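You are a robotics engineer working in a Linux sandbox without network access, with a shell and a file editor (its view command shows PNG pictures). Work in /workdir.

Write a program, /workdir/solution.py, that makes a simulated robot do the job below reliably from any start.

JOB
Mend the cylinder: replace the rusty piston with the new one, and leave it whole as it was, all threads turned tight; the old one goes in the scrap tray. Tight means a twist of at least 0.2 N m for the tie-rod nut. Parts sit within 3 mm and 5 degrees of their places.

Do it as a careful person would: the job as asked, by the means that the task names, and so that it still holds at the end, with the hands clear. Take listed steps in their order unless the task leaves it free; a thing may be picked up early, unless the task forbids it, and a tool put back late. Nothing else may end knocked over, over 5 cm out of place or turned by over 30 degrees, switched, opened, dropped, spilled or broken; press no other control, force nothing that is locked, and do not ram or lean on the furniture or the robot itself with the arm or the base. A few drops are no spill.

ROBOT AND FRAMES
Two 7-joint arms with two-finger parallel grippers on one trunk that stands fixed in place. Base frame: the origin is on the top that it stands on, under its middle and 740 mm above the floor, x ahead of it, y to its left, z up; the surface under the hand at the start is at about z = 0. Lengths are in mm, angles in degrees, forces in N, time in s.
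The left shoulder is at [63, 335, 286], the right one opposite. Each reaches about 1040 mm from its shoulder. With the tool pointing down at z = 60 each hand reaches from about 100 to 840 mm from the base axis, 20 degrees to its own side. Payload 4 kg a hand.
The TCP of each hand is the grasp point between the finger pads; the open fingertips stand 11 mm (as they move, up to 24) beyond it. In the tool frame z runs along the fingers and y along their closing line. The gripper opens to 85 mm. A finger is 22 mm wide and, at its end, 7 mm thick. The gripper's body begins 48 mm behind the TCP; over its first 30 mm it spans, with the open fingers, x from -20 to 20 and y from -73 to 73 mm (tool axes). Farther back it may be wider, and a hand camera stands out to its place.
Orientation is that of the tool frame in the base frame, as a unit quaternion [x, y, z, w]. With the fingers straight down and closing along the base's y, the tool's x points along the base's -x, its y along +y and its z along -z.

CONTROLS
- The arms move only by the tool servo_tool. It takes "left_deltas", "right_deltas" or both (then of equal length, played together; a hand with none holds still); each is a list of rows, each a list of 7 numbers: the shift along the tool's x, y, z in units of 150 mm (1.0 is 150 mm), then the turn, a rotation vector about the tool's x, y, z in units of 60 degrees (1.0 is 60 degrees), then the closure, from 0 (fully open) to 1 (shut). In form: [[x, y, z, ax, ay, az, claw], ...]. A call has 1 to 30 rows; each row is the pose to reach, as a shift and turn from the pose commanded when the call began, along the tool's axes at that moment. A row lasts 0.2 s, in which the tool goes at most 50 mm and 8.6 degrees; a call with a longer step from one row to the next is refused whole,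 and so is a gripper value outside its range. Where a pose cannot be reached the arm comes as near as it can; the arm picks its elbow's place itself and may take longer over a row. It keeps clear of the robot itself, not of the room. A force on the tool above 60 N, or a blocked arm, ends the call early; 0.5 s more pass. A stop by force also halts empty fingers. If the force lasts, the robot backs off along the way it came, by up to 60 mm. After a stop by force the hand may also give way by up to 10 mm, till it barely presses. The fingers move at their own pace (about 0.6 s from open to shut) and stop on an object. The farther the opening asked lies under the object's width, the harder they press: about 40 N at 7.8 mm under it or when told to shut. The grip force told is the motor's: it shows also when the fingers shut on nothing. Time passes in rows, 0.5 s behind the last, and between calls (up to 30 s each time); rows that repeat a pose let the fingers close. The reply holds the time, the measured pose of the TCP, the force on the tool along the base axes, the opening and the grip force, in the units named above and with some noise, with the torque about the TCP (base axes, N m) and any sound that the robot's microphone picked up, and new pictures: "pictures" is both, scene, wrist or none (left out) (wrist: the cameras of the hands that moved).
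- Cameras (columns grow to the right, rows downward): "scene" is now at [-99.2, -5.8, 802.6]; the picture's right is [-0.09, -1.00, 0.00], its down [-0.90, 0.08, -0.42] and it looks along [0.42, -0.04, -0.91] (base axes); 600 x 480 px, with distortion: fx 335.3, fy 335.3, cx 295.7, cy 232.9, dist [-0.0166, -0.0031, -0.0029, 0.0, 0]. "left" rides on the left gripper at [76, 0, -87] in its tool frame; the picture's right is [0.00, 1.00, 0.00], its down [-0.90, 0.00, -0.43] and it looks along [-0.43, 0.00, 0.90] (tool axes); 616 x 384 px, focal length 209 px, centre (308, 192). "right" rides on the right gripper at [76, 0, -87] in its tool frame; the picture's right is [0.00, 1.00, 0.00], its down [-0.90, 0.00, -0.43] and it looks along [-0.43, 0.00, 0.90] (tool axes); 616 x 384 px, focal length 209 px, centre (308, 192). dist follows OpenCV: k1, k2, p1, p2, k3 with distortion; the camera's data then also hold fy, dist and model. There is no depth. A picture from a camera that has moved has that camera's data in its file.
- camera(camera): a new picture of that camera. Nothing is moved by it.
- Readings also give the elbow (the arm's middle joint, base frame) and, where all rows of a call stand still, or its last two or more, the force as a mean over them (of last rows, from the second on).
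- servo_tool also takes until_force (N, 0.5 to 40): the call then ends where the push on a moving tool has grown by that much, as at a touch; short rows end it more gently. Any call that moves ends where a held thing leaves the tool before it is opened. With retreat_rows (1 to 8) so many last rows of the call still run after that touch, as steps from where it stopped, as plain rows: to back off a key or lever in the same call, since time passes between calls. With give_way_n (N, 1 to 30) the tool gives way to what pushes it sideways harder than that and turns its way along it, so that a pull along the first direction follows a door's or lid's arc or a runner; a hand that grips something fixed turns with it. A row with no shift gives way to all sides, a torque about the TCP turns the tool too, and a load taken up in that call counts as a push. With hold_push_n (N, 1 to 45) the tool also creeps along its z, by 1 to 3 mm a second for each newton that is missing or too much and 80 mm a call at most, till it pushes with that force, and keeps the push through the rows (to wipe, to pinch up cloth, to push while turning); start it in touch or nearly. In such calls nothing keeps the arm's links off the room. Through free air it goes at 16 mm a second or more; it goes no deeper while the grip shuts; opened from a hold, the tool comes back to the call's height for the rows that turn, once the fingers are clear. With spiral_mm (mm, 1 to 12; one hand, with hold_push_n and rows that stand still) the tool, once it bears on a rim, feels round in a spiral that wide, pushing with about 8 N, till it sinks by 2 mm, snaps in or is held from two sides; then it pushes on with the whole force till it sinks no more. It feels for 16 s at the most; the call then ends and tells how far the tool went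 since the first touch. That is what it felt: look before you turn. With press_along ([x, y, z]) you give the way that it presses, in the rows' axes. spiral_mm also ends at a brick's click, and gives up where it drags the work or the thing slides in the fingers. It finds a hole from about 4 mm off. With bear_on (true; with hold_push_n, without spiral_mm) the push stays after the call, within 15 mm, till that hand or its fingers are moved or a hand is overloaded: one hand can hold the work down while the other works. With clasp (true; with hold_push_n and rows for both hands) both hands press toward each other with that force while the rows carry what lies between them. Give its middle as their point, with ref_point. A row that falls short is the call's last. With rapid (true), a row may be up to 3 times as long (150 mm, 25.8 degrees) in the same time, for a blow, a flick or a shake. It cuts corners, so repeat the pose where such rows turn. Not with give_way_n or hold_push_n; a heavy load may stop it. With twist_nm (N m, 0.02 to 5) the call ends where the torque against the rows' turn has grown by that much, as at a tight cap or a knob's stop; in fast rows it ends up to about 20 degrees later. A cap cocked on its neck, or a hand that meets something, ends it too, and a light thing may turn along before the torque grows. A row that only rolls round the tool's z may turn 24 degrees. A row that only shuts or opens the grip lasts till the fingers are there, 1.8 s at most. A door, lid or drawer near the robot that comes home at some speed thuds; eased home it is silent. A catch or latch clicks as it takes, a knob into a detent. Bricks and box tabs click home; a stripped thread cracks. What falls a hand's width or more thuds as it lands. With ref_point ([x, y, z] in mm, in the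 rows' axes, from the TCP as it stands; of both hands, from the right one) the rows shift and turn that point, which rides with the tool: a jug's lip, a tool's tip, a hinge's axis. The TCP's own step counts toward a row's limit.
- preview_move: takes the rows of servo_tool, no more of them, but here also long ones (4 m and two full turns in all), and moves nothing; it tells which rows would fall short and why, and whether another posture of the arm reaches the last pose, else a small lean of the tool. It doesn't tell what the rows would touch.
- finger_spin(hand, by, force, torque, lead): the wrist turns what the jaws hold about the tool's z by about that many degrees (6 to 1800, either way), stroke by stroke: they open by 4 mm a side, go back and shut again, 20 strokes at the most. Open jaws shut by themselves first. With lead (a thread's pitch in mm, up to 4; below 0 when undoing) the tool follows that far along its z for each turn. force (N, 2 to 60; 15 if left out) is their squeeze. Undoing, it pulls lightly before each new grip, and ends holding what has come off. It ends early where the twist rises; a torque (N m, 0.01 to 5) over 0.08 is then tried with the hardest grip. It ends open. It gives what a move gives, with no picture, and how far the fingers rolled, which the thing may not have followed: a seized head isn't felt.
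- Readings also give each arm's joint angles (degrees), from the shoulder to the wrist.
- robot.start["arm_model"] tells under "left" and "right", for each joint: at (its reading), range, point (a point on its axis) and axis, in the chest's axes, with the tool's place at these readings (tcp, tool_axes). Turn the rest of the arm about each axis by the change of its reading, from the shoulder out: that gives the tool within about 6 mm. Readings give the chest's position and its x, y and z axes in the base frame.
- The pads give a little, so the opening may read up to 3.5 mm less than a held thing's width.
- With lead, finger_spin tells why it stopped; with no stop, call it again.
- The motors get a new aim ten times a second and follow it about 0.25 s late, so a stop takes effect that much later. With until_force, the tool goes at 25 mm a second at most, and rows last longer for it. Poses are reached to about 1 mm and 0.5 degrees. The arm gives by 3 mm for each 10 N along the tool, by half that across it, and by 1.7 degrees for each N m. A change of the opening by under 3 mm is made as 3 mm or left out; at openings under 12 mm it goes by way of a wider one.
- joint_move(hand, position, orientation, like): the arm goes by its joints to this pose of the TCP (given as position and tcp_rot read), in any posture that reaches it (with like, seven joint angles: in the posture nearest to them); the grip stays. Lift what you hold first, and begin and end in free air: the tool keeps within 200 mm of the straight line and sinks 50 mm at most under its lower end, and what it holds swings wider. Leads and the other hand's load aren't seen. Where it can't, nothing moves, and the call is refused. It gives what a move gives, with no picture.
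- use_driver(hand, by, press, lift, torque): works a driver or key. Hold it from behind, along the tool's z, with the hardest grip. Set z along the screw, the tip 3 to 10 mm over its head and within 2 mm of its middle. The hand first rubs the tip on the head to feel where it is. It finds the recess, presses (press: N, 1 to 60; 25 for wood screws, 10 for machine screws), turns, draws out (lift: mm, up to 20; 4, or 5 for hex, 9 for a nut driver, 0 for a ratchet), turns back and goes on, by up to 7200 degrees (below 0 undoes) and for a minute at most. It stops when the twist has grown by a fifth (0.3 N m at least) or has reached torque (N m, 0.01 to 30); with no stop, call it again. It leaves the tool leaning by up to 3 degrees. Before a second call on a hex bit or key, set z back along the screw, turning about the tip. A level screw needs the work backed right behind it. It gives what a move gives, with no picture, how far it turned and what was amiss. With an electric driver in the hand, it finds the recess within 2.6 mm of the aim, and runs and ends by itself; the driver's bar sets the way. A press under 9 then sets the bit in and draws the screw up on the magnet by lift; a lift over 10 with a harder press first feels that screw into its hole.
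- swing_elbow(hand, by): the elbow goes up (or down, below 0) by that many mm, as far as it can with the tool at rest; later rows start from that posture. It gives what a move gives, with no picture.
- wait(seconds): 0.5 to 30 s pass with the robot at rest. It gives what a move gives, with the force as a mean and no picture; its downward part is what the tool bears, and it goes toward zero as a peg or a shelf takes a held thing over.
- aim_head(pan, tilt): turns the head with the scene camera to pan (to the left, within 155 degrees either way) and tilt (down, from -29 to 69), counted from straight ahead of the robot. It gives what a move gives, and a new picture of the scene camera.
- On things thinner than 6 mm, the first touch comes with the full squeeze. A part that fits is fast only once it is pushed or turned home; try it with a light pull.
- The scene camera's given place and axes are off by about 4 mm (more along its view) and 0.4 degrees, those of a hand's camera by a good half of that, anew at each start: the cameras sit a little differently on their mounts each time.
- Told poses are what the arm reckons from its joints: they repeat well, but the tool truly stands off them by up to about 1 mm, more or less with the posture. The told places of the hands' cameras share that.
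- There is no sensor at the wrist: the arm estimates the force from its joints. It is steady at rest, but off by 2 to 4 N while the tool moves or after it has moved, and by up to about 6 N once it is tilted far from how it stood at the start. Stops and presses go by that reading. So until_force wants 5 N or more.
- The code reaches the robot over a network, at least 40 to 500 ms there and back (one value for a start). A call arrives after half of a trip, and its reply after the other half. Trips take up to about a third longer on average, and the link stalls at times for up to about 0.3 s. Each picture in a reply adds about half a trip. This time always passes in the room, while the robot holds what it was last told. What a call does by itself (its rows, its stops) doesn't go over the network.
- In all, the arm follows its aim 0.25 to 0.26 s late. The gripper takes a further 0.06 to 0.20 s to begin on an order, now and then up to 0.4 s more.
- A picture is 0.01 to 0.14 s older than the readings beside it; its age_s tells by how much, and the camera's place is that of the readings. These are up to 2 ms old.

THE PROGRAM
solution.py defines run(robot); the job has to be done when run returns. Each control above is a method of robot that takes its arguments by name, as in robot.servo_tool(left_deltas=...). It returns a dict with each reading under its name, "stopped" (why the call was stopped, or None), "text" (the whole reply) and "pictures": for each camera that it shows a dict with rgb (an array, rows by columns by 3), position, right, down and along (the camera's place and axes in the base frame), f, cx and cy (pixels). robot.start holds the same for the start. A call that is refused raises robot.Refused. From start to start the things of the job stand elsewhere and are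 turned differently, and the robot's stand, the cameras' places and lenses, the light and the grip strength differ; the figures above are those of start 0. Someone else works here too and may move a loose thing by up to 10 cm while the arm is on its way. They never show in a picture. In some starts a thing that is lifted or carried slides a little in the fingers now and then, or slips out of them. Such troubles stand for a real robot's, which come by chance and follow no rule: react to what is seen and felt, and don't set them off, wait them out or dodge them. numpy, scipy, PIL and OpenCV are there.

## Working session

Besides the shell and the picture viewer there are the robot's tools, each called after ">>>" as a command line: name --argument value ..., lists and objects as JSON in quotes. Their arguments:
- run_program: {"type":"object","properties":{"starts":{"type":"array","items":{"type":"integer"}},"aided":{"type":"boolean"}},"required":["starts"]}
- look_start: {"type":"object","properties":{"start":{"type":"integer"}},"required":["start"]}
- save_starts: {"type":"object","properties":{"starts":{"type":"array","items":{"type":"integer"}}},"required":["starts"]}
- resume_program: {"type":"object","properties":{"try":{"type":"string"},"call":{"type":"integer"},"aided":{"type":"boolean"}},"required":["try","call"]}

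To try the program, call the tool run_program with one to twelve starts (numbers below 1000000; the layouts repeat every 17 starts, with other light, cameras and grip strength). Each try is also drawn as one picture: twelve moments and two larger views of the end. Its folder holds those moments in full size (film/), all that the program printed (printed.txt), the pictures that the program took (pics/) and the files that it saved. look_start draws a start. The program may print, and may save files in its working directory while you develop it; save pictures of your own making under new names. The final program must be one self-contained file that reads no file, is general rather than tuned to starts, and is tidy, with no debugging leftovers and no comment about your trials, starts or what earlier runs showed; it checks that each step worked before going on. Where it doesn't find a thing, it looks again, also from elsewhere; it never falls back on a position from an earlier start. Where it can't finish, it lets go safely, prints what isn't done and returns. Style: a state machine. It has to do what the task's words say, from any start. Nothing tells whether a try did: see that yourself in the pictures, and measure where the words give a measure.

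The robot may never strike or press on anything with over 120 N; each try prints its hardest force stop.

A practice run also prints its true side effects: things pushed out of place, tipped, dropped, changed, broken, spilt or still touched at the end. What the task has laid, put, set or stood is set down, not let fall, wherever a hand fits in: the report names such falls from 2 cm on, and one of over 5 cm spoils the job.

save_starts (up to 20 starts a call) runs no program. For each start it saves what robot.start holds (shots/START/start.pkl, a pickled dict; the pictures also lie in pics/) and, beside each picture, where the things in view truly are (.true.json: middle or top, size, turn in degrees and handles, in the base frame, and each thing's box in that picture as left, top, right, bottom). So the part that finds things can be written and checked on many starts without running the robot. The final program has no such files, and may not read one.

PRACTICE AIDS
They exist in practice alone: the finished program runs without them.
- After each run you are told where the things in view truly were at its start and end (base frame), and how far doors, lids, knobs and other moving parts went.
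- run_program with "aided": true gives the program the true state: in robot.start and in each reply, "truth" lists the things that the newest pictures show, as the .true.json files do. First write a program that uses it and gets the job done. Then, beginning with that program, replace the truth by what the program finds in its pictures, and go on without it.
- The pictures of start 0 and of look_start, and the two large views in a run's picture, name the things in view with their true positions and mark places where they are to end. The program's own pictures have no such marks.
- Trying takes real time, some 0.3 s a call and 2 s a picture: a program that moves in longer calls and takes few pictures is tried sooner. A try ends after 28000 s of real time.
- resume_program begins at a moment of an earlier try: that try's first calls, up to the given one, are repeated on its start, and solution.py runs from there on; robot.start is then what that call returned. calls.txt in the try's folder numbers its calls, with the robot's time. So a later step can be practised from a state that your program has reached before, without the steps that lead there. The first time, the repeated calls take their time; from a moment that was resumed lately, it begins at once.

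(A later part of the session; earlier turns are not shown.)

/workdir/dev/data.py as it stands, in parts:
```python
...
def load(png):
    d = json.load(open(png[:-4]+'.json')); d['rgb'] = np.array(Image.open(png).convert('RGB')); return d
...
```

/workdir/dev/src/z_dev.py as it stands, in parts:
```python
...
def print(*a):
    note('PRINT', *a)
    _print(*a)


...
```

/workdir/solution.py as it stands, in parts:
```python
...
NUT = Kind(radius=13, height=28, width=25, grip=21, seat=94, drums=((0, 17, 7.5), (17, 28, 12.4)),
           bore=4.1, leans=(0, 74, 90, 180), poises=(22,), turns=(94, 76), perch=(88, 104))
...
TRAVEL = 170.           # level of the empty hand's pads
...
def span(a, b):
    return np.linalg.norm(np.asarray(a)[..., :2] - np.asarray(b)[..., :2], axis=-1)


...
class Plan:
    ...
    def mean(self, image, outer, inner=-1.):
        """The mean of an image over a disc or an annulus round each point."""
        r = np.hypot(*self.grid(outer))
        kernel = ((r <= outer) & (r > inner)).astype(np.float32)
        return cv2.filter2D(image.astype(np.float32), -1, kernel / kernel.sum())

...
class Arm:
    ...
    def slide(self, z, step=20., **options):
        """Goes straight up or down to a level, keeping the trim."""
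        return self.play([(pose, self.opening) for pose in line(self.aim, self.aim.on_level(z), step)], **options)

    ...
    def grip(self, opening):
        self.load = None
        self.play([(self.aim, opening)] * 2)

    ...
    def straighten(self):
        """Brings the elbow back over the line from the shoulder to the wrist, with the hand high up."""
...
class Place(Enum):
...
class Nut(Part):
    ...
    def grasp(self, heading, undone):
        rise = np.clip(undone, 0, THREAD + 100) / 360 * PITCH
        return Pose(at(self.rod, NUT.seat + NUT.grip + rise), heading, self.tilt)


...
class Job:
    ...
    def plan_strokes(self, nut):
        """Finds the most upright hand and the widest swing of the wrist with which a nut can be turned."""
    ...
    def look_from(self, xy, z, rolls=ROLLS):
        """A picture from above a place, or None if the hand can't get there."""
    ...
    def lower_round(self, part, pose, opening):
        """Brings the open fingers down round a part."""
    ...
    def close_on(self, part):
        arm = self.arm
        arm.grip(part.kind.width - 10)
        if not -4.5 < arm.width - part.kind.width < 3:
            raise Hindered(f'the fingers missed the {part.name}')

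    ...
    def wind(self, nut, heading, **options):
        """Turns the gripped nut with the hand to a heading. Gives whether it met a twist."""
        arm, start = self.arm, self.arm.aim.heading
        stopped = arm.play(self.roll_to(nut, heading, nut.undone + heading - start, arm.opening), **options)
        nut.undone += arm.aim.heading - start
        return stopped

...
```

>>> run_program --starts '[400,401,402,403,404,405,406,407,408,409,410,411]'

```text
start 400: the program ran to its end; ended at 1370 s after 621 calls; force stops 0; side effects: none; picture: runs/050_start400/film.png
truly, at the start (base frame, mm): new piston middle [359.0, -107.0, 50.0], turned 142.0 degrees; cylinder head middle [247.0, -211.0, 92.0], turned -90.0 degrees; tie-rod nut middle [223.0, -180.0, 108.0], turned -90.0 degrees; tie-rod nut middle [223.0, -242.0, 108.0], turned -90.0 degrees; tie-rod nut middle [285.0, -180.0, 108.0], turned -90.0 degrees; tie-rod nut middle [285.0, -242.0, 108.0], turned -90.0 degrees; rusty piston middle [254.0, -211.0, 80.0], turned -90.0 degrees; scrap tray top [165.0, 74.0, 4.0], turned -79.0 degrees; cylinder leaflet middle [543.0, -212.0, 133.0], turned -92.0 degrees; black solenoid middle [369.0, -471.0, 16.0], turned -93.0 degrees; green solenoid middle [389.0, -591.0, 16.0], turned -99.0 degrees; stock carton middle [599.0, -528.0, 50.0], turned -89.0 degrees; stock carton middle [599.0, 106.0, 45.0], turned -91.0 degrees; stock carton middle [599.0, -708.0, 65.0], turned -90.0 degrees; scrap tray middle [165.0, 74.0, 15.0], turned -79.0 degrees
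truly, at the end (base frame, mm): new piston middle [254.0, -211.0, 80.0], turned 89.0 degrees; cylinder head middle [247.0, -210.0, 92.0], turned -90.0 degrees; tie-rod nut middle [223.0, -180.0, 108.0], turned -112.0 degrees; tie-rod nut middle [223.0, -242.0, 108.0], turned 164.0 degrees; tie-rod nut middle [285.0, -180.0, 108.0], turned -93.0 degrees; tie-rod nut middle [285.0, -242.0, 108.0], turned -39.0 degrees; rusty piston middle [156.0, 72.0, 54.0], turned -86.0 degrees; scrap tray top [165.0, 74.0, 4.0], turned -79.0 degrees; black solenoid middle [369.0, -471.0, 16.0], turned -93.0 degrees; green solenoid middle [389.0, -591.0, 16.0], turned -99.0 degrees
The cylinder is mended.

start 401: the program ran to its end; ended at 1561 s after 685 calls; force stops 0; side effects: none; picture: runs/050_start401/film.png
truly, at the start (base frame, mm): new piston middle [137.0, -231.0, 50.0], turned 143.0 degrees; cylinder head middle [247.0, -11.0, 92.0], turned -90.0 degrees; tie-rod nut middle [223.0, 20.0, 108.0], turned -90.0 degrees; tie-rod nut middle [223.0, -42.0, 108.0], turned -90.0 degrees; tie-rod nut middle [285.0, 20.0, 108.0], turned -90.0 degrees; tie-rod nut middle [285.0, -42.0, 108.0], turned -90.0 degrees; rusty piston middle [254.0, -11.0, 80.0], turned -90.0 degrees; scrap tray top [259.0, 308.0, 4.0], turned -54.0 degrees; cylinder leaflet middle [548.0, -11.0, 133.0], turned -90.0 degrees; stock carton middle [599.0, 306.0, 45.0], turned -91.0 degrees; scrap tray middle [259.0, 308.0, 15.0], turned -54.0 degrees; black solenoid middle [369.0, -271.0, 16.0], turned -93.0 degrees; stock carton middle [599.0, 486.0, 60.0], turned -90.0 degrees
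truly, at the end (base frame, mm): new piston middle [254.0, -11.0, 80.0], turned 151.0 degrees; cylinder head middle [246.0, -11.0, 92.0], turned -90.0 degrees; tie-rod nut middle [223.0, 20.0, 108.0], turned -79.0 degrees; tie-rod nut middle [223.0, -42.0, 108.0], turned -32.0 degrees; tie-rod nut middle [285.0, 20.0, 108.0], turned -100.0 degrees; tie-rod nut middle [285.0, -42.0, 108.0], turned -50.0 degrees; rusty piston middle [249.0, 293.0, 54.0], turned -74.0 degrees; scrap tray top [259.0, 308.0, 4.0], turned -54.0 degrees; green solenoid middle [389.0, -391.0, 16.0], turned -99.0 degrees
fit_nut: the part has slipped out of the fingers
The cylinder is mended.

start 402: the program ran to its end; ended at 1492 s after 672 calls; force stops 0; side effects: none; picture: runs/050_start402/film.png
truly, at the start (base frame, mm): new piston middle [96.0, -223.0, 50.0], turned -8.0 degrees; cylinder head middle [247.0, -111.0, 92.0], turned -90.0 degrees; tie-rod nut middle [223.0, -80.0, 108.0], turned -90.0 degrees; tie-rod nut middle [223.0, -142.0, 108.0], turned -90.0 degrees; tie-rod nut middle [285.0, -80.0, 108.0], turned -90.0 degrees; tie-rod nut middle [285.0, -142.0, 108.0], turned -90.0 degrees; rusty piston middle [254.0, -111.0, 80.0], turned -90.0 degrees; scrap tray top [227.0, 234.0, 4.0], turned -105.0 degrees; cylinder leaflet middle [501.0, -111.0, 133.0], turned -89.0 degrees; stock carton middle [599.0, 206.0, 45.0], turned -91.0 degrees; black solenoid middle [369.0, -371.0, 16.0], turned -93.0 degrees; stock carton middle [599.0, -428.0, 50.0], turned -89.0 degrees; green solenoid middle [389.0, -491.0, 16.0], turned -99.0 degrees; stock carton middle [599.0, 386.0, 60.0], turned -89.0 degrees; stock carton middle [599.0, -608.0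, 65.0], turned -90.0 degrees
truly, at the end (base frame, mm): new piston middle [254.0, -111.0, 80.0], turned 90.0 degrees; cylinder head middle [246.0, -111.0, 92.0], turned -90.0 degrees; tie-rod nut middle [223.0, -80.0, 108.0], turned -42.0 degrees; tie-rod nut middle [223.0, -142.0, 108.0], turned -75.0 degrees; tie-rod nut middle [285.0, -80.0, 108.0], turned -94.0 degrees; tie-rod nut middle [285.0, -142.0, 108.0], turned -80.0 degrees; rusty piston middle [229.0, 231.0, 54.0], turned -65.0 degrees; scrap tray top [227.0, 234.0, 4.0], turned -105.0 degrees; green solenoid middle [389.0, -491.0, 16.0], turned -99.0 degrees; black solenoid middle [369.0, -371.0, 16.0], turned -93.0 degrees
fit_head: the head has slid in the fingers
fit_head: the head is not where it was
The cylinder is mended.

start 403: the program ran to its end; ended at 1493 s after 611 calls; force stops 0; side effects: none; picture: runs/050_start403/film.png
truly, at the start (base frame, mm): new piston middle [287.0, -173.0, 50.0], turned 52.0 degrees; cylinder head middle [247.0, -11.0, 92.0], turned -90.0 degrees; tie-rod nut middle [223.0, 20.0, 108.0], turned -90.0 degrees; tie-rod nut middle [223.0, -42.0, 108.0], turned -90.0 degrees; tie-rod nut middle [285.0, 20.0, 108.0], turned -90.0 degrees; tie-rod nut middle [285.0, -42.0, 108.0], turned -90.0 degrees; rusty piston middle [254.0, -11.0, 80.0], turned -90.0 degrees; scrap tray top [297.0, 215.0, 4.0], turned -74.0 degrees; cylinder leaflet middle [548.0, -11.0, 133.0], turned -90.0 degrees; black solenoid middle [369.0, -271.0, 16.0], turned -93.0 degrees; stock carton middle [599.0, -328.0, 50.0], turned -89.0 degrees; scrap tray middle [297.0, 215.0, 15.0], turned -74.0 degrees; green solenoid middle [389.0, -391.0, 16.0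], turned -99.0 degrees; stock carton middle [599.0, 306.0, 45.0], turned -91.0 degrees
truly, at the end (base frame, mm): new piston middle [254.0, -10.0, 80.0], turned 97.0 degrees; cylinder head middle [247.0, -10.0, 92.0], turned -90.0 degrees; tie-rod nut middle [223.0, 20.0, 108.0], turned -1.0 degrees; tie-rod nut middle [223.0, -42.0, 108.0], turned -77.0 degrees; tie-rod nut middle [285.0, 20.0, 108.0], turned -90.0 degrees; tie-rod nut middle [285.0, -42.0, 108.0], turned -79.0 degrees; rusty piston middle [283.0, 201.0, 54.0], turned -60.0 degrees; green solenoid middle [389.0, -391.0, 16.0], turned -99.0 degrees
The cylinder is mended.

start 404: the program ran to its end; ended at 1434 s after 647 calls; force stops 0; side effects: none; picture: runs/050_start404/film.png
truly, at the start (base frame, mm): new piston middle [215.0, -356.0, 50.0], turned -142.0 degrees; cylinder head middle [197.0, -161.0, 92.0], turned -90.0 degrees; tie-rod nut middle [173.0, -130.0, 108.0], turned -90.0 degrees; tie-rod nut middle [173.0, -192.0, 108.0], turned -90.0 degrees; tie-rod nut middle [235.0, -130.0, 108.0], turned -90.0 degrees; tie-rod nut middle [235.0, -192.0, 108.0], turned -90.0 degrees; rusty piston middle [204.0, -161.0, 80.0], turned -90.0 degrees; scrap tray top [163.0, 67.0, 4.0], turned -99.0 degrees; cylinder leaflet middle [404.0, -161.0, 133.0], turned -90.0 degrees; stock carton middle [549.0, -478.0, 50.0], turned -89.0 degrees; green solenoid middle [339.0, -541.0, 16.0], turned -99.0 degrees; black solenoid middle [319.0, -421.0, 16.0], turned -93.0 degrees; stock carton middle [549.0, -658.0, 65.0], turned -90.0 degrees; stock carton middle [549.0, 156.0, 45.0], turned -91.0 degrees
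truly, at the end (base frame, mm): new piston middle [204.0, -161.0, 80.0], turned -104.0 degrees; cylinder head middle [197.0, -161.0, 92.0], turned -91.0 degrees; tie-rod nut middle [173.0, -130.0, 108.0], turned 1.0 degrees; tie-rod nut middle [173.0, -192.0, 108.0], turned 49.0 degrees; tie-rod nut middle [235.0, -130.0, 108.0], turned -91.0 degrees; tie-rod nut middle [235.0, -192.0, 108.0], turned -113.0 degrees; rusty piston middle [160.0, 71.0, 54.0], turned -84.0 degrees; scrap tray top [163.0, 67.0, 4.0], turned -99.0 degrees; green solenoid middle [339.0, -541.0, 16.0], turned -99.0 degrees; black solenoid middle [319.0, -421.0, 16.0], turned -93.0 degrees; stock carton middle [549.0, -658.0, 65.0], turned -90.0 degrees; stock carton middle [549.0, -478.0, 50.0], turned -89.0 degrees
The cylinder is mended.

start 405: the program ran to its end; ended at 1454 s after 610 calls; force stops 0; side effects: none; picture: runs/050_start405/film.png
truly, at the start (base frame, mm): new piston middle [242.0, -249.0, 50.0], turned -32.0 degrees; cylinder head middle [247.0, -111.0, 92.0], turned -90.0 degrees; tie-rod nut middle [223.0, -80.0, 108.0], turned -90.0 degrees; tie-rod nut middle [223.0, -142.0, 108.0], turned -90.0 degrees; tie-rod nut middle [285.0, -80.0, 108.0], turned -90.0 degrees; tie-rod nut middle [285.0, -142.0, 108.0], turned -90.0 degrees; rusty piston middle [254.0, -111.0, 80.0], turned -90.0 degrees; scrap tray top [238.0, 159.0, 4.0], turned -91.0 degrees; stock carton middle [599.0, -428.0, 50.0], turned -90.0 degrees; stock carton middle [599.0, -608.0, 65.0], turned -90.0 degrees; green solenoid middle [389.0, -491.0, 16.0], turned -99.0 degrees; black solenoid middle [369.0, -371.0, 16.0], turned -93.0 degrees; cylinder leaflet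 middle [526.0, -111.0, 133.0], turned -92.0 degrees; stock carton middle [599.0, 206.0, 45.0], turned -91.0 degrees; stock carton middle [599.0, -806.0, 60.0], turned -90.0 degrees
truly, at the end (base frame, mm): new piston middle [254.0, -110.0, 80.0], turned -26.0 degrees; cylinder head middle [247.0, -111.0, 92.0], turned -90.0 degrees; tie-rod nut middle [223.0, -80.0, 108.0], turned -81.0 degrees; tie-rod nut middle [223.0, -142.0, 108.0], turned -73.0 degrees; tie-rod nut middle [285.0, -80.0, 108.0], turned -100.0 degrees; tie-rod nut middle [285.0, -142.0, 108.0], turned -158.0 degrees; rusty piston middle [230.0, 166.0, 54.0], turned -67.0 degrees; scrap tray top [238.0, 159.0, 4.0], turned -91.0 degrees; green solenoid middle [389.0, -491.0, 16.0], turned -99.0 degrees; black solenoid middle [369.0, -371.0, 16.0], turned -93.0 degrees
The cylinder is mended.

start 406: the program ran to its end; ended at 1423 s after 637 calls; force stops 0; side effects: none; picture: runs/050_start406/film.png
truly, at the start (base frame, mm): new piston middle [71.0, -134.0, 50.0], turned 11.0 degrees; cylinder head middle [197.0, -11.0, 92.0], turned -90.0 degrees; tie-rod nut middle [173.0, 20.0, 108.0], turned -90.0 degrees; tie-rod nut middle [173.0, -42.0, 108.0], turned -90.0 degrees; tie-rod nut middle [235.0, 20.0, 108.0], turned -90.0 degrees; tie-rod nut middle [235.0, -42.0, 108.0], turned -90.0 degrees; rusty piston middle [204.0, -11.0, 80.0], turned -90.0 degrees; scrap tray top [239.0, 324.0, 4.0], turned -115.0 degrees; cylinder leaflet middle [517.0, -11.0, 133.0], turned -88.0 degrees; stock carton middle [549.0, 306.0, 45.0], turned -91.0 degrees; scrap tray middle [239.0, 324.0, 15.0], turned -115.0 degrees; stock carton middle [549.0, -328.0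, 50.0], turned -90.0 degrees; black solenoid middle [319.0, -271.0, 16.0], turned -93.0 degrees; stock carton middle [549.0, 486.0, 60.0], turned -90.0 degrees; green solenoid middle [339.0, -391.0, 16.0], turned -99.0 degrees
truly, at the end (base frame, mm): new piston middle [204.0, -11.0, 80.0], turned 32.0 degrees; cylinder head middle [197.0, -11.0, 92.0], turned -90.0 degrees; tie-rod nut middle [173.0, 20.0, 108.0], turned -119.0 degrees; tie-rod nut middle [173.0, -42.0, 108.0], turned -73.0 degrees; tie-rod nut middle [235.0, 20.0, 108.0], turned -97.0 degrees; tie-rod nut middle [235.0, -42.0, 108.0], turned -77.0 degrees; rusty piston middle [238.0, 318.0, 54.0], turned -27.0 degrees; scrap tray top [239.0, 324.0, 4.0], turned -115.0 degrees; green solenoid middle [339.0, -391.0, 16.0], turned -99.0 degrees; stock carton middle [549.0, -508.0, 65.0], turned -90.0 degrees; stock carton middle [549.0, 486.0, 60.0], turned -90.0 degrees
fit_nut: the nut is not where it was
The cylinder is mended.

start 407: the program ran to its end; ended at 1431 s after 595 calls; force stops 0; side effects: none; picture: runs/050_start407/film.png
truly, at the start (base frame, mm): new piston middle [266.0, -208.0, 50.0], turned -2.0 degrees; cylinder head middle [247.0, -11.0, 92.0], turned -90.0 degrees; tie-rod nut middle [223.0, 20.0, 108.0], turned -90.0 degrees; tie-rod nut middle [223.0, -42.0, 108.0], turned -90.0 degrees; tie-rod nut middle [285.0, 20.0, 108.0], turned -90.0 degrees; tie-rod nut middle [285.0, -42.0, 108.0], turned -90.0 degrees; rusty piston middle [254.0, -11.0, 80.0], turned -90.0 degrees; scrap tray top [237.0, 244.0, 4.0], turned -109.0 degrees; cylinder leaflet middle [553.0, -12.0, 133.0], turned -89.0 degrees; black solenoid middle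 [369.0, -271.0, 16.0], turned -93.0 degrees; stock carton middle [599.0, -328.0, 50.0], turned -90.0 degrees; stock carton middle [599.0, 306.0, 45.0], turned -91.0 degrees; scrap tray middle [237.0, 244.0, 15.0], turned -109.0 degrees; green solenoid middle [389.0, -391.0, 16.0], turned -99.0 degrees; stock carton middle [599.0, 486.0, 60.0], turned -90.0 degrees
truly, at the end (base frame, mm): new piston middle [254.0, -11.0, 80.0], turned 24.0 degrees; cylinder head middle [247.0, -11.0, 92.0], turned -90.0 degrees; tie-rod nut middle [223.0, 20.0, 108.0], turned -78.0 degrees; tie-rod nut middle [223.0, -42.0, 108.0], turned -77.0 degrees; tie-rod nut middle [285.0, 20.0, 108.0], turned -91.0 degrees; tie-rod nut middle [285.0, -42.0, 108.0], turned -163.0 degrees; rusty piston middle [229.0, 243.0, 54.0], turned -73.0 degrees; scrap tray top [237.0, 244.0, 4.0], turned -109.0 degrees; green solenoid middle [389.0, -391.0, 16.0], turned -99.0 degrees
The cylinder is mended.

start 408: the program ran to its end; ended at 1471 s after 655 calls; force stops 0; side effects: none; picture: runs/050_start408/film.png
truly, at the start (base frame, mm): new piston middle [184.0, -280.0, 50.0], turned 142.0 degrees; cylinder head middle [247.0, -111.0, 92.0], turned -90.0 degrees; tie-rod nut middle [223.0, -80.0, 108.0], turned -90.0 degrees; tie-rod nut middle [223.0, -142.0, 108.0], turned -90.0 degrees; tie-rod nut middle [285.0, -80.0, 108.0], turned -90.0 degrees; tie-rod nut middle [285.0, -142.0, 108.0], turned -90.0 degrees; rusty piston middle [254.0, -111.0, 80.0], turned -90.0 degrees; scrap tray top [224.0, 152.0, 4.0], turned -62.0 degrees; cylinder leaflet middle [582.0, -112.0, 133.0], turned -93.0 degrees; black solenoid middle [369.0, -371.0, 16.0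], turned -93.0 degrees; stock carton middle [599.0, 206.0, 45.0], turned -91.0 degrees; green solenoid middle [389.0, -491.0, 16.0], turned -99.0 degrees; stock carton middle [599.0, -428.0, 50.0], turned -90.0 degrees
truly, at the end (base frame, mm): new piston middle [253.0, -111.0, 80.0], turned 116.0 degrees; cylinder head middle [246.0, -110.0, 92.0], turned -90.0 degrees; tie-rod nut middle [223.0, -80.0, 108.0], turned -80.0 degrees; tie-rod nut middle [223.0, -142.0, 108.0], turned -75.0 degrees; tie-rod nut middle [285.0, -80.0, 108.0], turned -98.0 degrees; tie-rod nut middle [285.0, -142.0, 108.0], turned -83.0 degrees; rusty piston middle [215.0, 150.0, 54.0], turned -73.0 degrees; scrap tray top [224.0, 152.0, 4.0], turned -62.0 degrees; green solenoid middle [389.0, -491.0, 16.0], turned -99.0 degrees; black solenoid middle [369.0, -371.0, 16.0], turned -93.0 degrees
fit_piston: the new piston has slid in the fingers
The cylinder is mended.

start 409: the program ran to its end; ended at 1643 s after 679 calls; force stops 0; side effects: none; picture: runs/050_start409/film.png
truly, at the start (base frame, mm): new piston middle [242.0, -327.0, 50.0], turned 109.0 degrees; cylinder head middle [247.0, -161.0, 92.0], turned -90.0 degrees; tie-rod nut middle [223.0, -130.0, 108.0], turned -90.0 degrees; tie-rod nut middle [223.0, -192.0, 108.0], turned -90.0 degrees; tie-rod nut middle [285.0, -130.0, 108.0], turned -90.0 degrees; tie-rod nut middle [285.0, -192.0, 108.0], turned -90.0 degrees; rusty piston middle [254.0, -161.0, 80.0], turned -90.0 degrees; scrap tray top [265.0, 108.0, 4.0], turned -105.0 degrees; cylinder leaflet middle [548.0, -161.0, 133.0], turned -90.0 degrees; black solenoid middle [369.0, -421.0, 16.0], turned -93.0 degrees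; stock carton middle [599.0, -478.0, 50.0], turned -90.0 degrees; green solenoid middle [389.0, -541.0, 16.0], turned -99.0 degrees; stock carton middle [599.0, -658.0, 65.0], turned -90.0 degrees; stock carton middle [599.0, 156.0, 45.0], turned -91.0 degrees; scrap tray middle [265.0, 108.0, 15.0], turned -105.0 degrees
truly, at the end (base frame, mm): new piston middle [254.0, -161.0, 80.0], turned 117.0 degrees; cylinder head middle [247.0, -161.0, 92.0], turned -90.0 degrees; tie-rod nut middle [223.0, -130.0, 108.0], turned -80.0 degrees; tie-rod nut middle [223.0, -192.0, 108.0], turned 42.0 degrees; tie-rod nut middle [285.0, -130.0, 108.0], turned -99.0 degrees; tie-rod nut middle [285.0, -192.0, 108.0], turned -119.0 degrees; rusty piston middle [251.0, 101.0, 54.0], turned -72.0 degrees; scrap tray top [265.0, 108.0, 4.0], turned -105.0 degrees; green solenoid middle [389.0, -541.0, 16.0], turned -99.0 degrees; black solenoid middle [369.0, -421.0, 16.0], turned -93.0 degrees
fit_piston: the new piston has slid in the fingers
fit_piston: the new piston has slid in the fingers
The cylinder is mended.

start 410: the program ran to its end; ended at 2273 s after 909 calls; force stops 0; side effects: none; picture: runs/050_start410/film.png
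truly, at the start (base frame, mm): new piston middle [171.0, 392.0, 50.0], turned 16.0 degrees; cylinder head middle [153.0, 211.0, 92.0], turned 90.0 degrees; tie-rod nut middle [177.0, 180.0, 108.0], turned 90.0 degrees; tie-rod nut middle [177.0, 242.0, 108.0], turned 90.0 degrees; tie-rod nut middle [115.0, 180.0, 108.0], turned 90.0 degrees; tie-rod nut middle [115.0, 242.0, 108.0], turned 90.0 degrees; rusty piston middle [146.0, 211.0, 80.0], turned 90.0 degrees; scrap tray top [183.0, -94.0, 4.0], turned 54.0 degrees; scrap tray middle [183.0, -94.0, 15.0], turned 54.0 degrees
truly, at the end (base frame, mm): new piston middle [146.0, 212.0, 80.0], turned -66.0 degrees; cylinder head middle [153.0, 212.0, 92.0], turned 90.0 degrees; tie-rod nut middle [177.0, 180.0, 108.0], turned 135.0 degrees; tie-rod nut middle [177.0, 242.0, 108.0], turned 170.0 degrees; tie-rod nut middle [115.0, 180.0, 108.0], turned 138.0 degrees; tie-rod nut middle [115.0, 242.0, 108.0], turned 173.0 degrees; rusty piston middle [180.0, -95.0, 54.0], turned 70.0 degrees; scrap tray top [183.0, -94.0, 4.0], turned 54.0 degrees
The cylinder is mended.

start 411: the program ran to its end; ended at 1613 s after 640 calls; force stops 0; side effects: none; picture: runs/050_start411/film.png
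truly, at the start (base frame, mm): new piston middle [384.0, 25.0, 50.0], turned -171.0 degrees; cylinder head middle [247.0, 39.0, 92.0], turned -90.0 degrees; tie-rod nut middle [223.0, 70.0, 108.0], turned -90.0 degrees; tie-rod nut middle [223.0, 8.0, 108.0], turned -90.0 degrees; tie-rod nut middle [285.0, 70.0, 108.0], turned -90.0 degrees; tie-rod nut middle [285.0, 8.0, 108.0], turned -90.0 degrees; rusty piston middle [254.0, 39.0, 80.0], turned -90.0 degrees; scrap tray top [274.0, 376.0, 4.0], turned -127.0 degrees; cylinder leaflet middle [541.0, 40.0, 133.0], turned -89.0 degrees; stock carton middle [599.0, 356.0, 45.0], turned -91.0 degrees; scrap tray middle [274.0, 376.0, 15.0], turned -127.0 degrees; stock carton middle [599.0, 536.0, 60.0], turned -89.0 degrees; black solenoid middle [369.0, -221.0, 16.0], turned -93.0 degrees
truly, at the end (base frame, mm): new piston middle [254.0, 39.0, 80.0], turned 123.0 degrees; cylinder head middle [247.0, 39.0, 92.0], turned -90.0 degrees; tie-rod nut middle [223.0, 70.0, 108.0], turned -78.0 degrees; tie-rod nut middle [223.0, 8.0, 108.0], turned -77.0 degrees; tie-rod nut middle [285.0, 70.0, 108.0], turned -135.0 degrees; tie-rod nut middle [285.0, 8.0, 108.0], turned -80.0 degrees; rusty piston middle [270.0, 373.0, 54.0], turned 122.0 degrees; scrap tray top [274.0, 376.0, 4.0], turned -127.0 degrees; scrap tray middle [274.0, 376.0, 15.0], turned -127.0 degrees
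The cylinder is mended.
```

View /workdir/runs/050_start401/film.png

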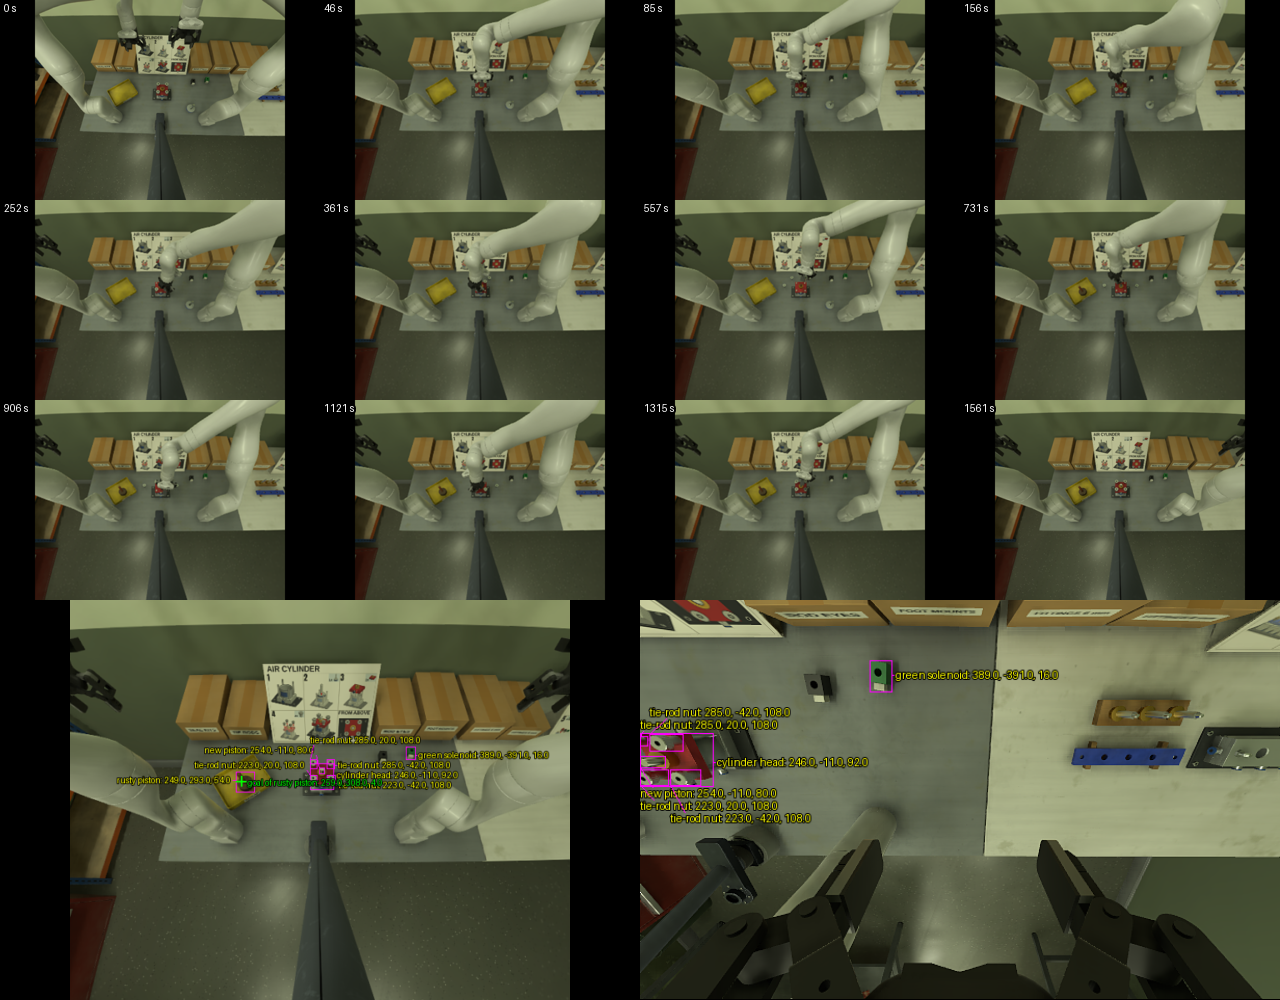

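```bash
cd /workdir; ls runs/050_start401 runs/050_start401/film; for r in runs/050_*; do echo "$r: $(tr '\n' '|' < $r/printed.txt | cut -c1-250)"; done; head -5 runs/050_start401/calls.txt | cut -c1-250
```

```text
runs/050_start401:
calls.txt
film
film.png
pics
printed.txt
solution.py

runs/050_start401/film:
00_0s.png
01_46s.png
02_85s.png
03_156s.png
04_252s.png
05_361s.png
06_557s.png
07_731s.png
08_906s.png
09_1121s.png
10_1315s.png
11_1561s.png
runs/050_start400: The cylinder is mended.|
runs/050_start401: fit_nut: the part has slipped out of the fingers|The cylinder is mended.|
runs/050_start402: fit_head: the head has slid in the fingers|fit_head: the head is not where it was|The cylinder is mended.|
runs/050_start403: The cylinder is mended.|
runs/050_start404: The cylinder is mended.|
runs/050_start405: The cylinder is mended.|
runs/050_start406: fit_nut: the nut is not where it was|The cylinder is mended.|
runs/050_start407: The cylinder is mended.|
runs/050_start408: fit_piston: the new piston has slid in the fingers|The cylinder is mended.|
runs/050_start409: fit_piston: the new piston has slid in the fingers|fit_piston: the new piston has slid in the fingers|The cylinder is mended.|
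runs/050_start410: The cylinder is mended.|
runs/050_start411: The cylinder is mended.|
1 0.1 s preview_move
2 6.3 s servo_tool
3 7.4 s joint_move
4 7.6 s preview_move
5 13.4 s servo_tool
```

```bash
cd /workdir; for r in runs/049_start3{59,60,61,62,87}; do echo $r; grep -E '# (yaws|spun|tight)' $r/log.txt | cut -c1-80 | tr '\n' '|' | cut -c1-420; echo; done; cat dev/src/z_torque.py; cat dev/src/z_resume.py; tail -30 runs/050_start400/calls.txt | tr '\n' '|'
```

```text
runs/049_start359
# tight -363.86|# tight -136.72|# tight -136.86|# tight -139.64|# yaws 49.0 147.0 -179.0 138.0|# tight -177.49|# tight -240.0|# tight -573.64|# tight -378.47|# yaws 49.0 140.0 178.0 136.0|# spun 49.0 139.0 178.0 136.0|# tight -490.3|# yaws 49.0 139.0 178.0 136.0|

runs/049_start360
# tight -158.39|# tight -117.94|# tight -326.41|# tight -132.23|# yaws -132.0 -72.0 -118.0 5.0|# tight -398.86|# tight -222.2|# tight -172.4|# tight -191.33|# yaws -132.0 -76.0 -119.0 4.0|# spun -132.0 -76.0 -119.0 4.0|

runs/049_start361
# tight -155.59|# tight -131.36|# tight -169.68|# tight -322.37|# yaws -98.0 -70.0 -77.0 -77.0|# tight -175.17|# tight -372.64|# tight -166.08|# tight -165.73|# yaws -98.0 -77.0 -77.0 -77.0|# spun -98.0 -77.0 -77.0 -78.0|

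runs/049_start362
# tight -156.34|# tight -137.74|# tight -323.29|# tight -134.84|# yaws -90.0 -69.0 -78.0 -36.0|# tight -399.48|# tight -160.0|# tight -173.51|# tight -172.06|# yaws -90.0 -74.0 -78.0 -37.0|# spun -90.0 -74.0 -79.0 -38.0|

runs/049_start387
# tight -157.3|# tight -132.57|# tight -144.99|# tight -148.1|# yaws 18.0 -32.0 -9.0 -76.0|# tight -168.88|# tight -181.13|# tight -223.08|# tight -173.29|# yaws 18.0 -36.0 -10.0 -77.0|# spun 18.0 -37.0 -10.0 -77.0|



def _experiment(self):
    arm, nut = self.arm, self.nuts[1]
    self.plan_strokes(nut)
    rng = np.random.default_rng(1)
    out = open('torque.txt', 'w', buffering=1)

    def yaw():
        c = self.robot.camera(camera=arm.name)
        return next((int(t['yaw']) for t in c['truth'] if 'nut' in t['name'] and span(t['centre'], nut.rod) < 5), None)

    def spin(torque, force=60):
        r = self.robot.finger_spin(hand=arm.name, by=90, force=force, torque=torque)
        arm.read(r); arm.aim, arm.opening = arm.pose, NUT.width + 9
        arm.grip(NUT.width + 9)
        arm.settle(nut.grasp(arm.pose.heading, 0))
        return '%s(%s)' % (yaw(), (r['stopped'] or '')[:22].replace('the twist at the wrist', 'T'))

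    def slip(by, turn, **options):
        start = nut.grasp(arm.aim.heading, 0)
        return arm.play([(p, arm.opening) for p in [start] + line(start, nut.grasp(arm.aim.heading - by, 0), turn=turn)], **options)

    mid = (nut.high + nut.low) / 2
    self.lower_round(nut, nut.grasp(mid, 0), NUT.width + 9)
    for method in ['A', 'slow', 'mid', 's.1', 's.2', 's.3', 's.6', 's2']:
        res = []
        for k in range(5 if method[0] == 's' and method != 'slow' else 7):
            nut.undone = 0
            self.regrip(nut, mid)
            self.wind(nut, mid + (-70 - yaw()))
            nut.undone = 0
            self.regrip(nut, mid + 40 + 30 * rng.random())
            h = arm.aim.heading
            if method == 'A':
                slip(90, 13, twist_nm=.3); a = yaw(); nut.undone = 0
                self.regrip(nut, h); slip(75, 13); b = yaw()
                self.regrip(nut, h); c = yaw(); s = slip(35, 13, twist_nm=.3); d = yaw()
                arm.grip(34)
                res.append(f'{a},{b},{c},{d}{"" if s else "!"},{yaw()}')
            elif method in ('slow', 'mid'):
                slip(100, 3.5 if method == 'slow' else 7); a = yaw(); arm.grip(34)
                res.append(f'{a},{yaw()}')
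            else:
                res.append(spin(float(method[1:])))
        _print(method, *res, file=out)
    raise KeyboardInterrupt


def run(robot):
    job = Job(_Proxy(robot))
    job.survey(); job.measure()
    try:
        _experiment(job)
    except KeyboardInterrupt:
        pass

_next3 = Job.next_state
Job.next_state = lambda self: _next3(self) if _next3(self) in (State.SEARCH, State.RETRIEVE) else State.DONE
MOST_FAILURES = 7
592 1321.1 s servo_tool|593 1323.0 s servo_tool|594 1324.2 s servo_tool|595 1325.2 s servo_tool|596 1326.3 s servo_tool|597 1327.9 s servo_tool|598 1329.1 s servo_tool|599 1331.2 s servo_tool|600 1334.0 s servo_tool|601 1335.5 s servo_tool|602 1336.7 s servo_tool|603 1338.8 s servo_tool|604 1340.0 s servo_tool|605 1341.2 s servo_tool|606 1341.2 s preview_move|607 1345.8 s servo_tool|608 1345.8 s camera|609 1346.0 s preview_move|610 1350.1 s servo_tool|611 1350.2 s camera|612 1350.3 s preview_move|613 1354.7 s servo_tool|614 1354.7 s camera|615 1355.2 s preview_move|616 1359.4 s servo_tool|617 1359.5 s camera|618 1359.7 s preview_move|619 1366.2 s servo_tool|620 1368.6 s servo_tool|621 1369.8 s joint_move|
```

```bash
cd /workdir; cp solution.py dev/final_050.py; cat > dev/src/z_check.py <<'E'


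class _Wrap:
    def __init__(s, robot):
        s.r, s.Refused, s.last = robot, robot.Refused, None
        import pickle
        first = pickle.load(open('/workdir/shots/0/start.pkl', 'rb'))
        pics = {h: robot.camera(camera=h)['pictures'][h] for h in ('left', 'right')}
        s.start = dict(robot.start, arm_model=first['arm_model'], pictures=pics)

    def __getattr__(s, name):
        def call(**kw):
            s.last = getattr(s.r, name)(**kw)
            return s.last
        return call


def run(robot):
    robot = _Wrap(robot)
    job = Job(robot)
    truth = robot.camera(camera='scene')['truth']
    rods = [np.array(t['centre'][:2], float) for t in truth if 'nut' in t['name']]
    job.centre = np.mean(rods, 0)
    job.arm = job.main = arm = job.arms[0 if job.centre[1] > 100 else 1]
    job.look_from(job.centre, 320)
    arm.straighten()
    rods = [np.array(t['centre'][:2], float) for t in robot.camera(camera=arm.name)['truth'] if 'nut' in t['name']]
    for rod in rods:
        nut = Nut('nut', NUT, Place.CYLINDER, rod, NUT.seat, rod=rod)
        job.plan_strokes(nut)

        def yaw():
            return next((t['yaw'] for t in robot.camera(camera=arm.name)['truth']
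                         if 'nut' in t['name'] and span(t['centre'], rod) < 5), None)

        mid = (nut.high + nut.low) / 2
        job.lower_round(nut, nut.grasp(mid, 0), NUT.width + 9)
        job.close_on(nut)
        twist = lambda: float(np.dot(robot.wait(seconds=.5)[arm.name + '_moment'], [0, 0, 1]))
        zero, before, out = twist(), yaw(), []
        for k in range(1, 7):
            nut.undone = 0
            job.wind(nut, mid - 2.5 * k)
            now = robot.last[arm.name + '_moment'][2] - zero
            out.append('%.2f/%.2f@%s' % (now, twist() - zero, yaw()))
        print(rod, 'yaw', before, '| torque@yaw', *out)
        arm.grip(NUT.width + 9)
        arm.slide(TRAVEL)
E
cat dev/final_050.py dev/src/z_check.py > solution.py; python3 -m py_compile solution.py; rm -rf __pycache__
```

```text
(no output)
```

>>> resume_program --try "runs/050_start400" --call 621 --aided true

```text
start 400: the program ran to its end; ended at 1464 s after 117 calls; force stops 0; side effects: none; picture: runs/051_start400/film.png
truly, at the start (base frame, mm): new piston middle [359.0, -107.0, 50.0], turned 142.0 degrees; cylinder head middle [247.0, -211.0, 92.0], turned -90.0 degrees; tie-rod nut middle [223.0, -180.0, 108.0], turned -90.0 degrees; tie-rod nut middle [223.0, -242.0, 108.0], turned -90.0 degrees; tie-rod nut middle [285.0, -180.0, 108.0], turned -90.0 degrees; tie-rod nut middle [285.0, -242.0, 108.0], turned -90.0 degrees; rusty piston middle [254.0, -211.0, 80.0], turned -90.0 degrees; scrap tray top [165.0, 74.0, 4.0], turned -79.0 degrees; cylinder leaflet middle [543.0, -212.0, 133.0], turned -92.0 degrees; black solenoid middle [369.0, -471.0, 16.0], turned -93.0 degrees; green solenoid middle [389.0, -591.0, 16.0], turned -99.0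 degrees; stock carton middle [599.0, -528.0, 50.0], turned -89.0 degrees; stock carton middle [599.0, 106.0, 45.0], turned -91.0 degrees; stock carton middle [599.0, -708.0, 65.0], turned -90.0 degrees; scrap tray middle [165.0, 74.0, 15.0], turned -79.0 degrees
truly, at the end (base frame, mm): new piston middle [254.0, -211.0, 80.0], turned 89.0 degrees; cylinder head middle [247.0, -210.0, 92.0], turned -90.0 degrees; tie-rod nut middle [223.0, -180.0, 108.0], turned -112.0 degrees; tie-rod nut middle [223.0, -242.0, 108.0], turned 162.0 degrees; tie-rod nut middle [285.0, -180.0, 108.0], turned -93.0 degrees; tie-rod nut middle [285.0, -242.0, 108.0], turned -39.0 degrees; rusty piston middle [156.0, 72.0, 54.0], turned -86.0 degrees; scrap tray top [165.0, 74.0, 4.0], turned -79.0 degrees; cylinder leaflet middle [543.0, -212.0, 133.0], turned -92.0 degrees; black solenoid middle [369.0, -471.0, 16.0], turned -93.0 degrees; scrap tray middle [165.0, 74.0, 15.0], turned -79.0 degrees; green solenoid middle [389.0, -591.0, 16.0], turned -99.0 degrees; stock carton middle [599.0, -528.0, 50.0], turned -89.0 degrees
[ 223. -180.] yaw -112.0 | torque@yaw 0.24/0.07@-112.0 0.17/0.24@-112.0 0.21/0.18@-112.0 0.23/-0.09@-112.0 0.08/-0.11@-112.0 -0.02/-0.41@-112.0
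[ 223. -242.] yaw 164.0 | torque@yaw 0.07/0.03@164.0 0.14/0.17@163.0 0.07/-0.37@163.0 0.03/0.00@162.0 0.05/-0.02@162.0 -0.03/-0.54@162.0
[ 285. -180.] yaw -93.0 | torque@yaw 0.31/0.26@-93.0 0.38/0.01@-93.0 0.24/-0.05@-93.0 0.22/-0.12@-93.0 0.25/-0.13@-93.0 0.25/-0.10@-93.0
[ 285. -242.] yaw -39.0 | torque@yaw 0.37/0.31@-39.0 0.26/-0.04@-39.0 0.26/-0.10@-39.0 0.13/-0.02@-39.0 0.04/-0.32@-39.0 0.19/-0.10@-39.0
```

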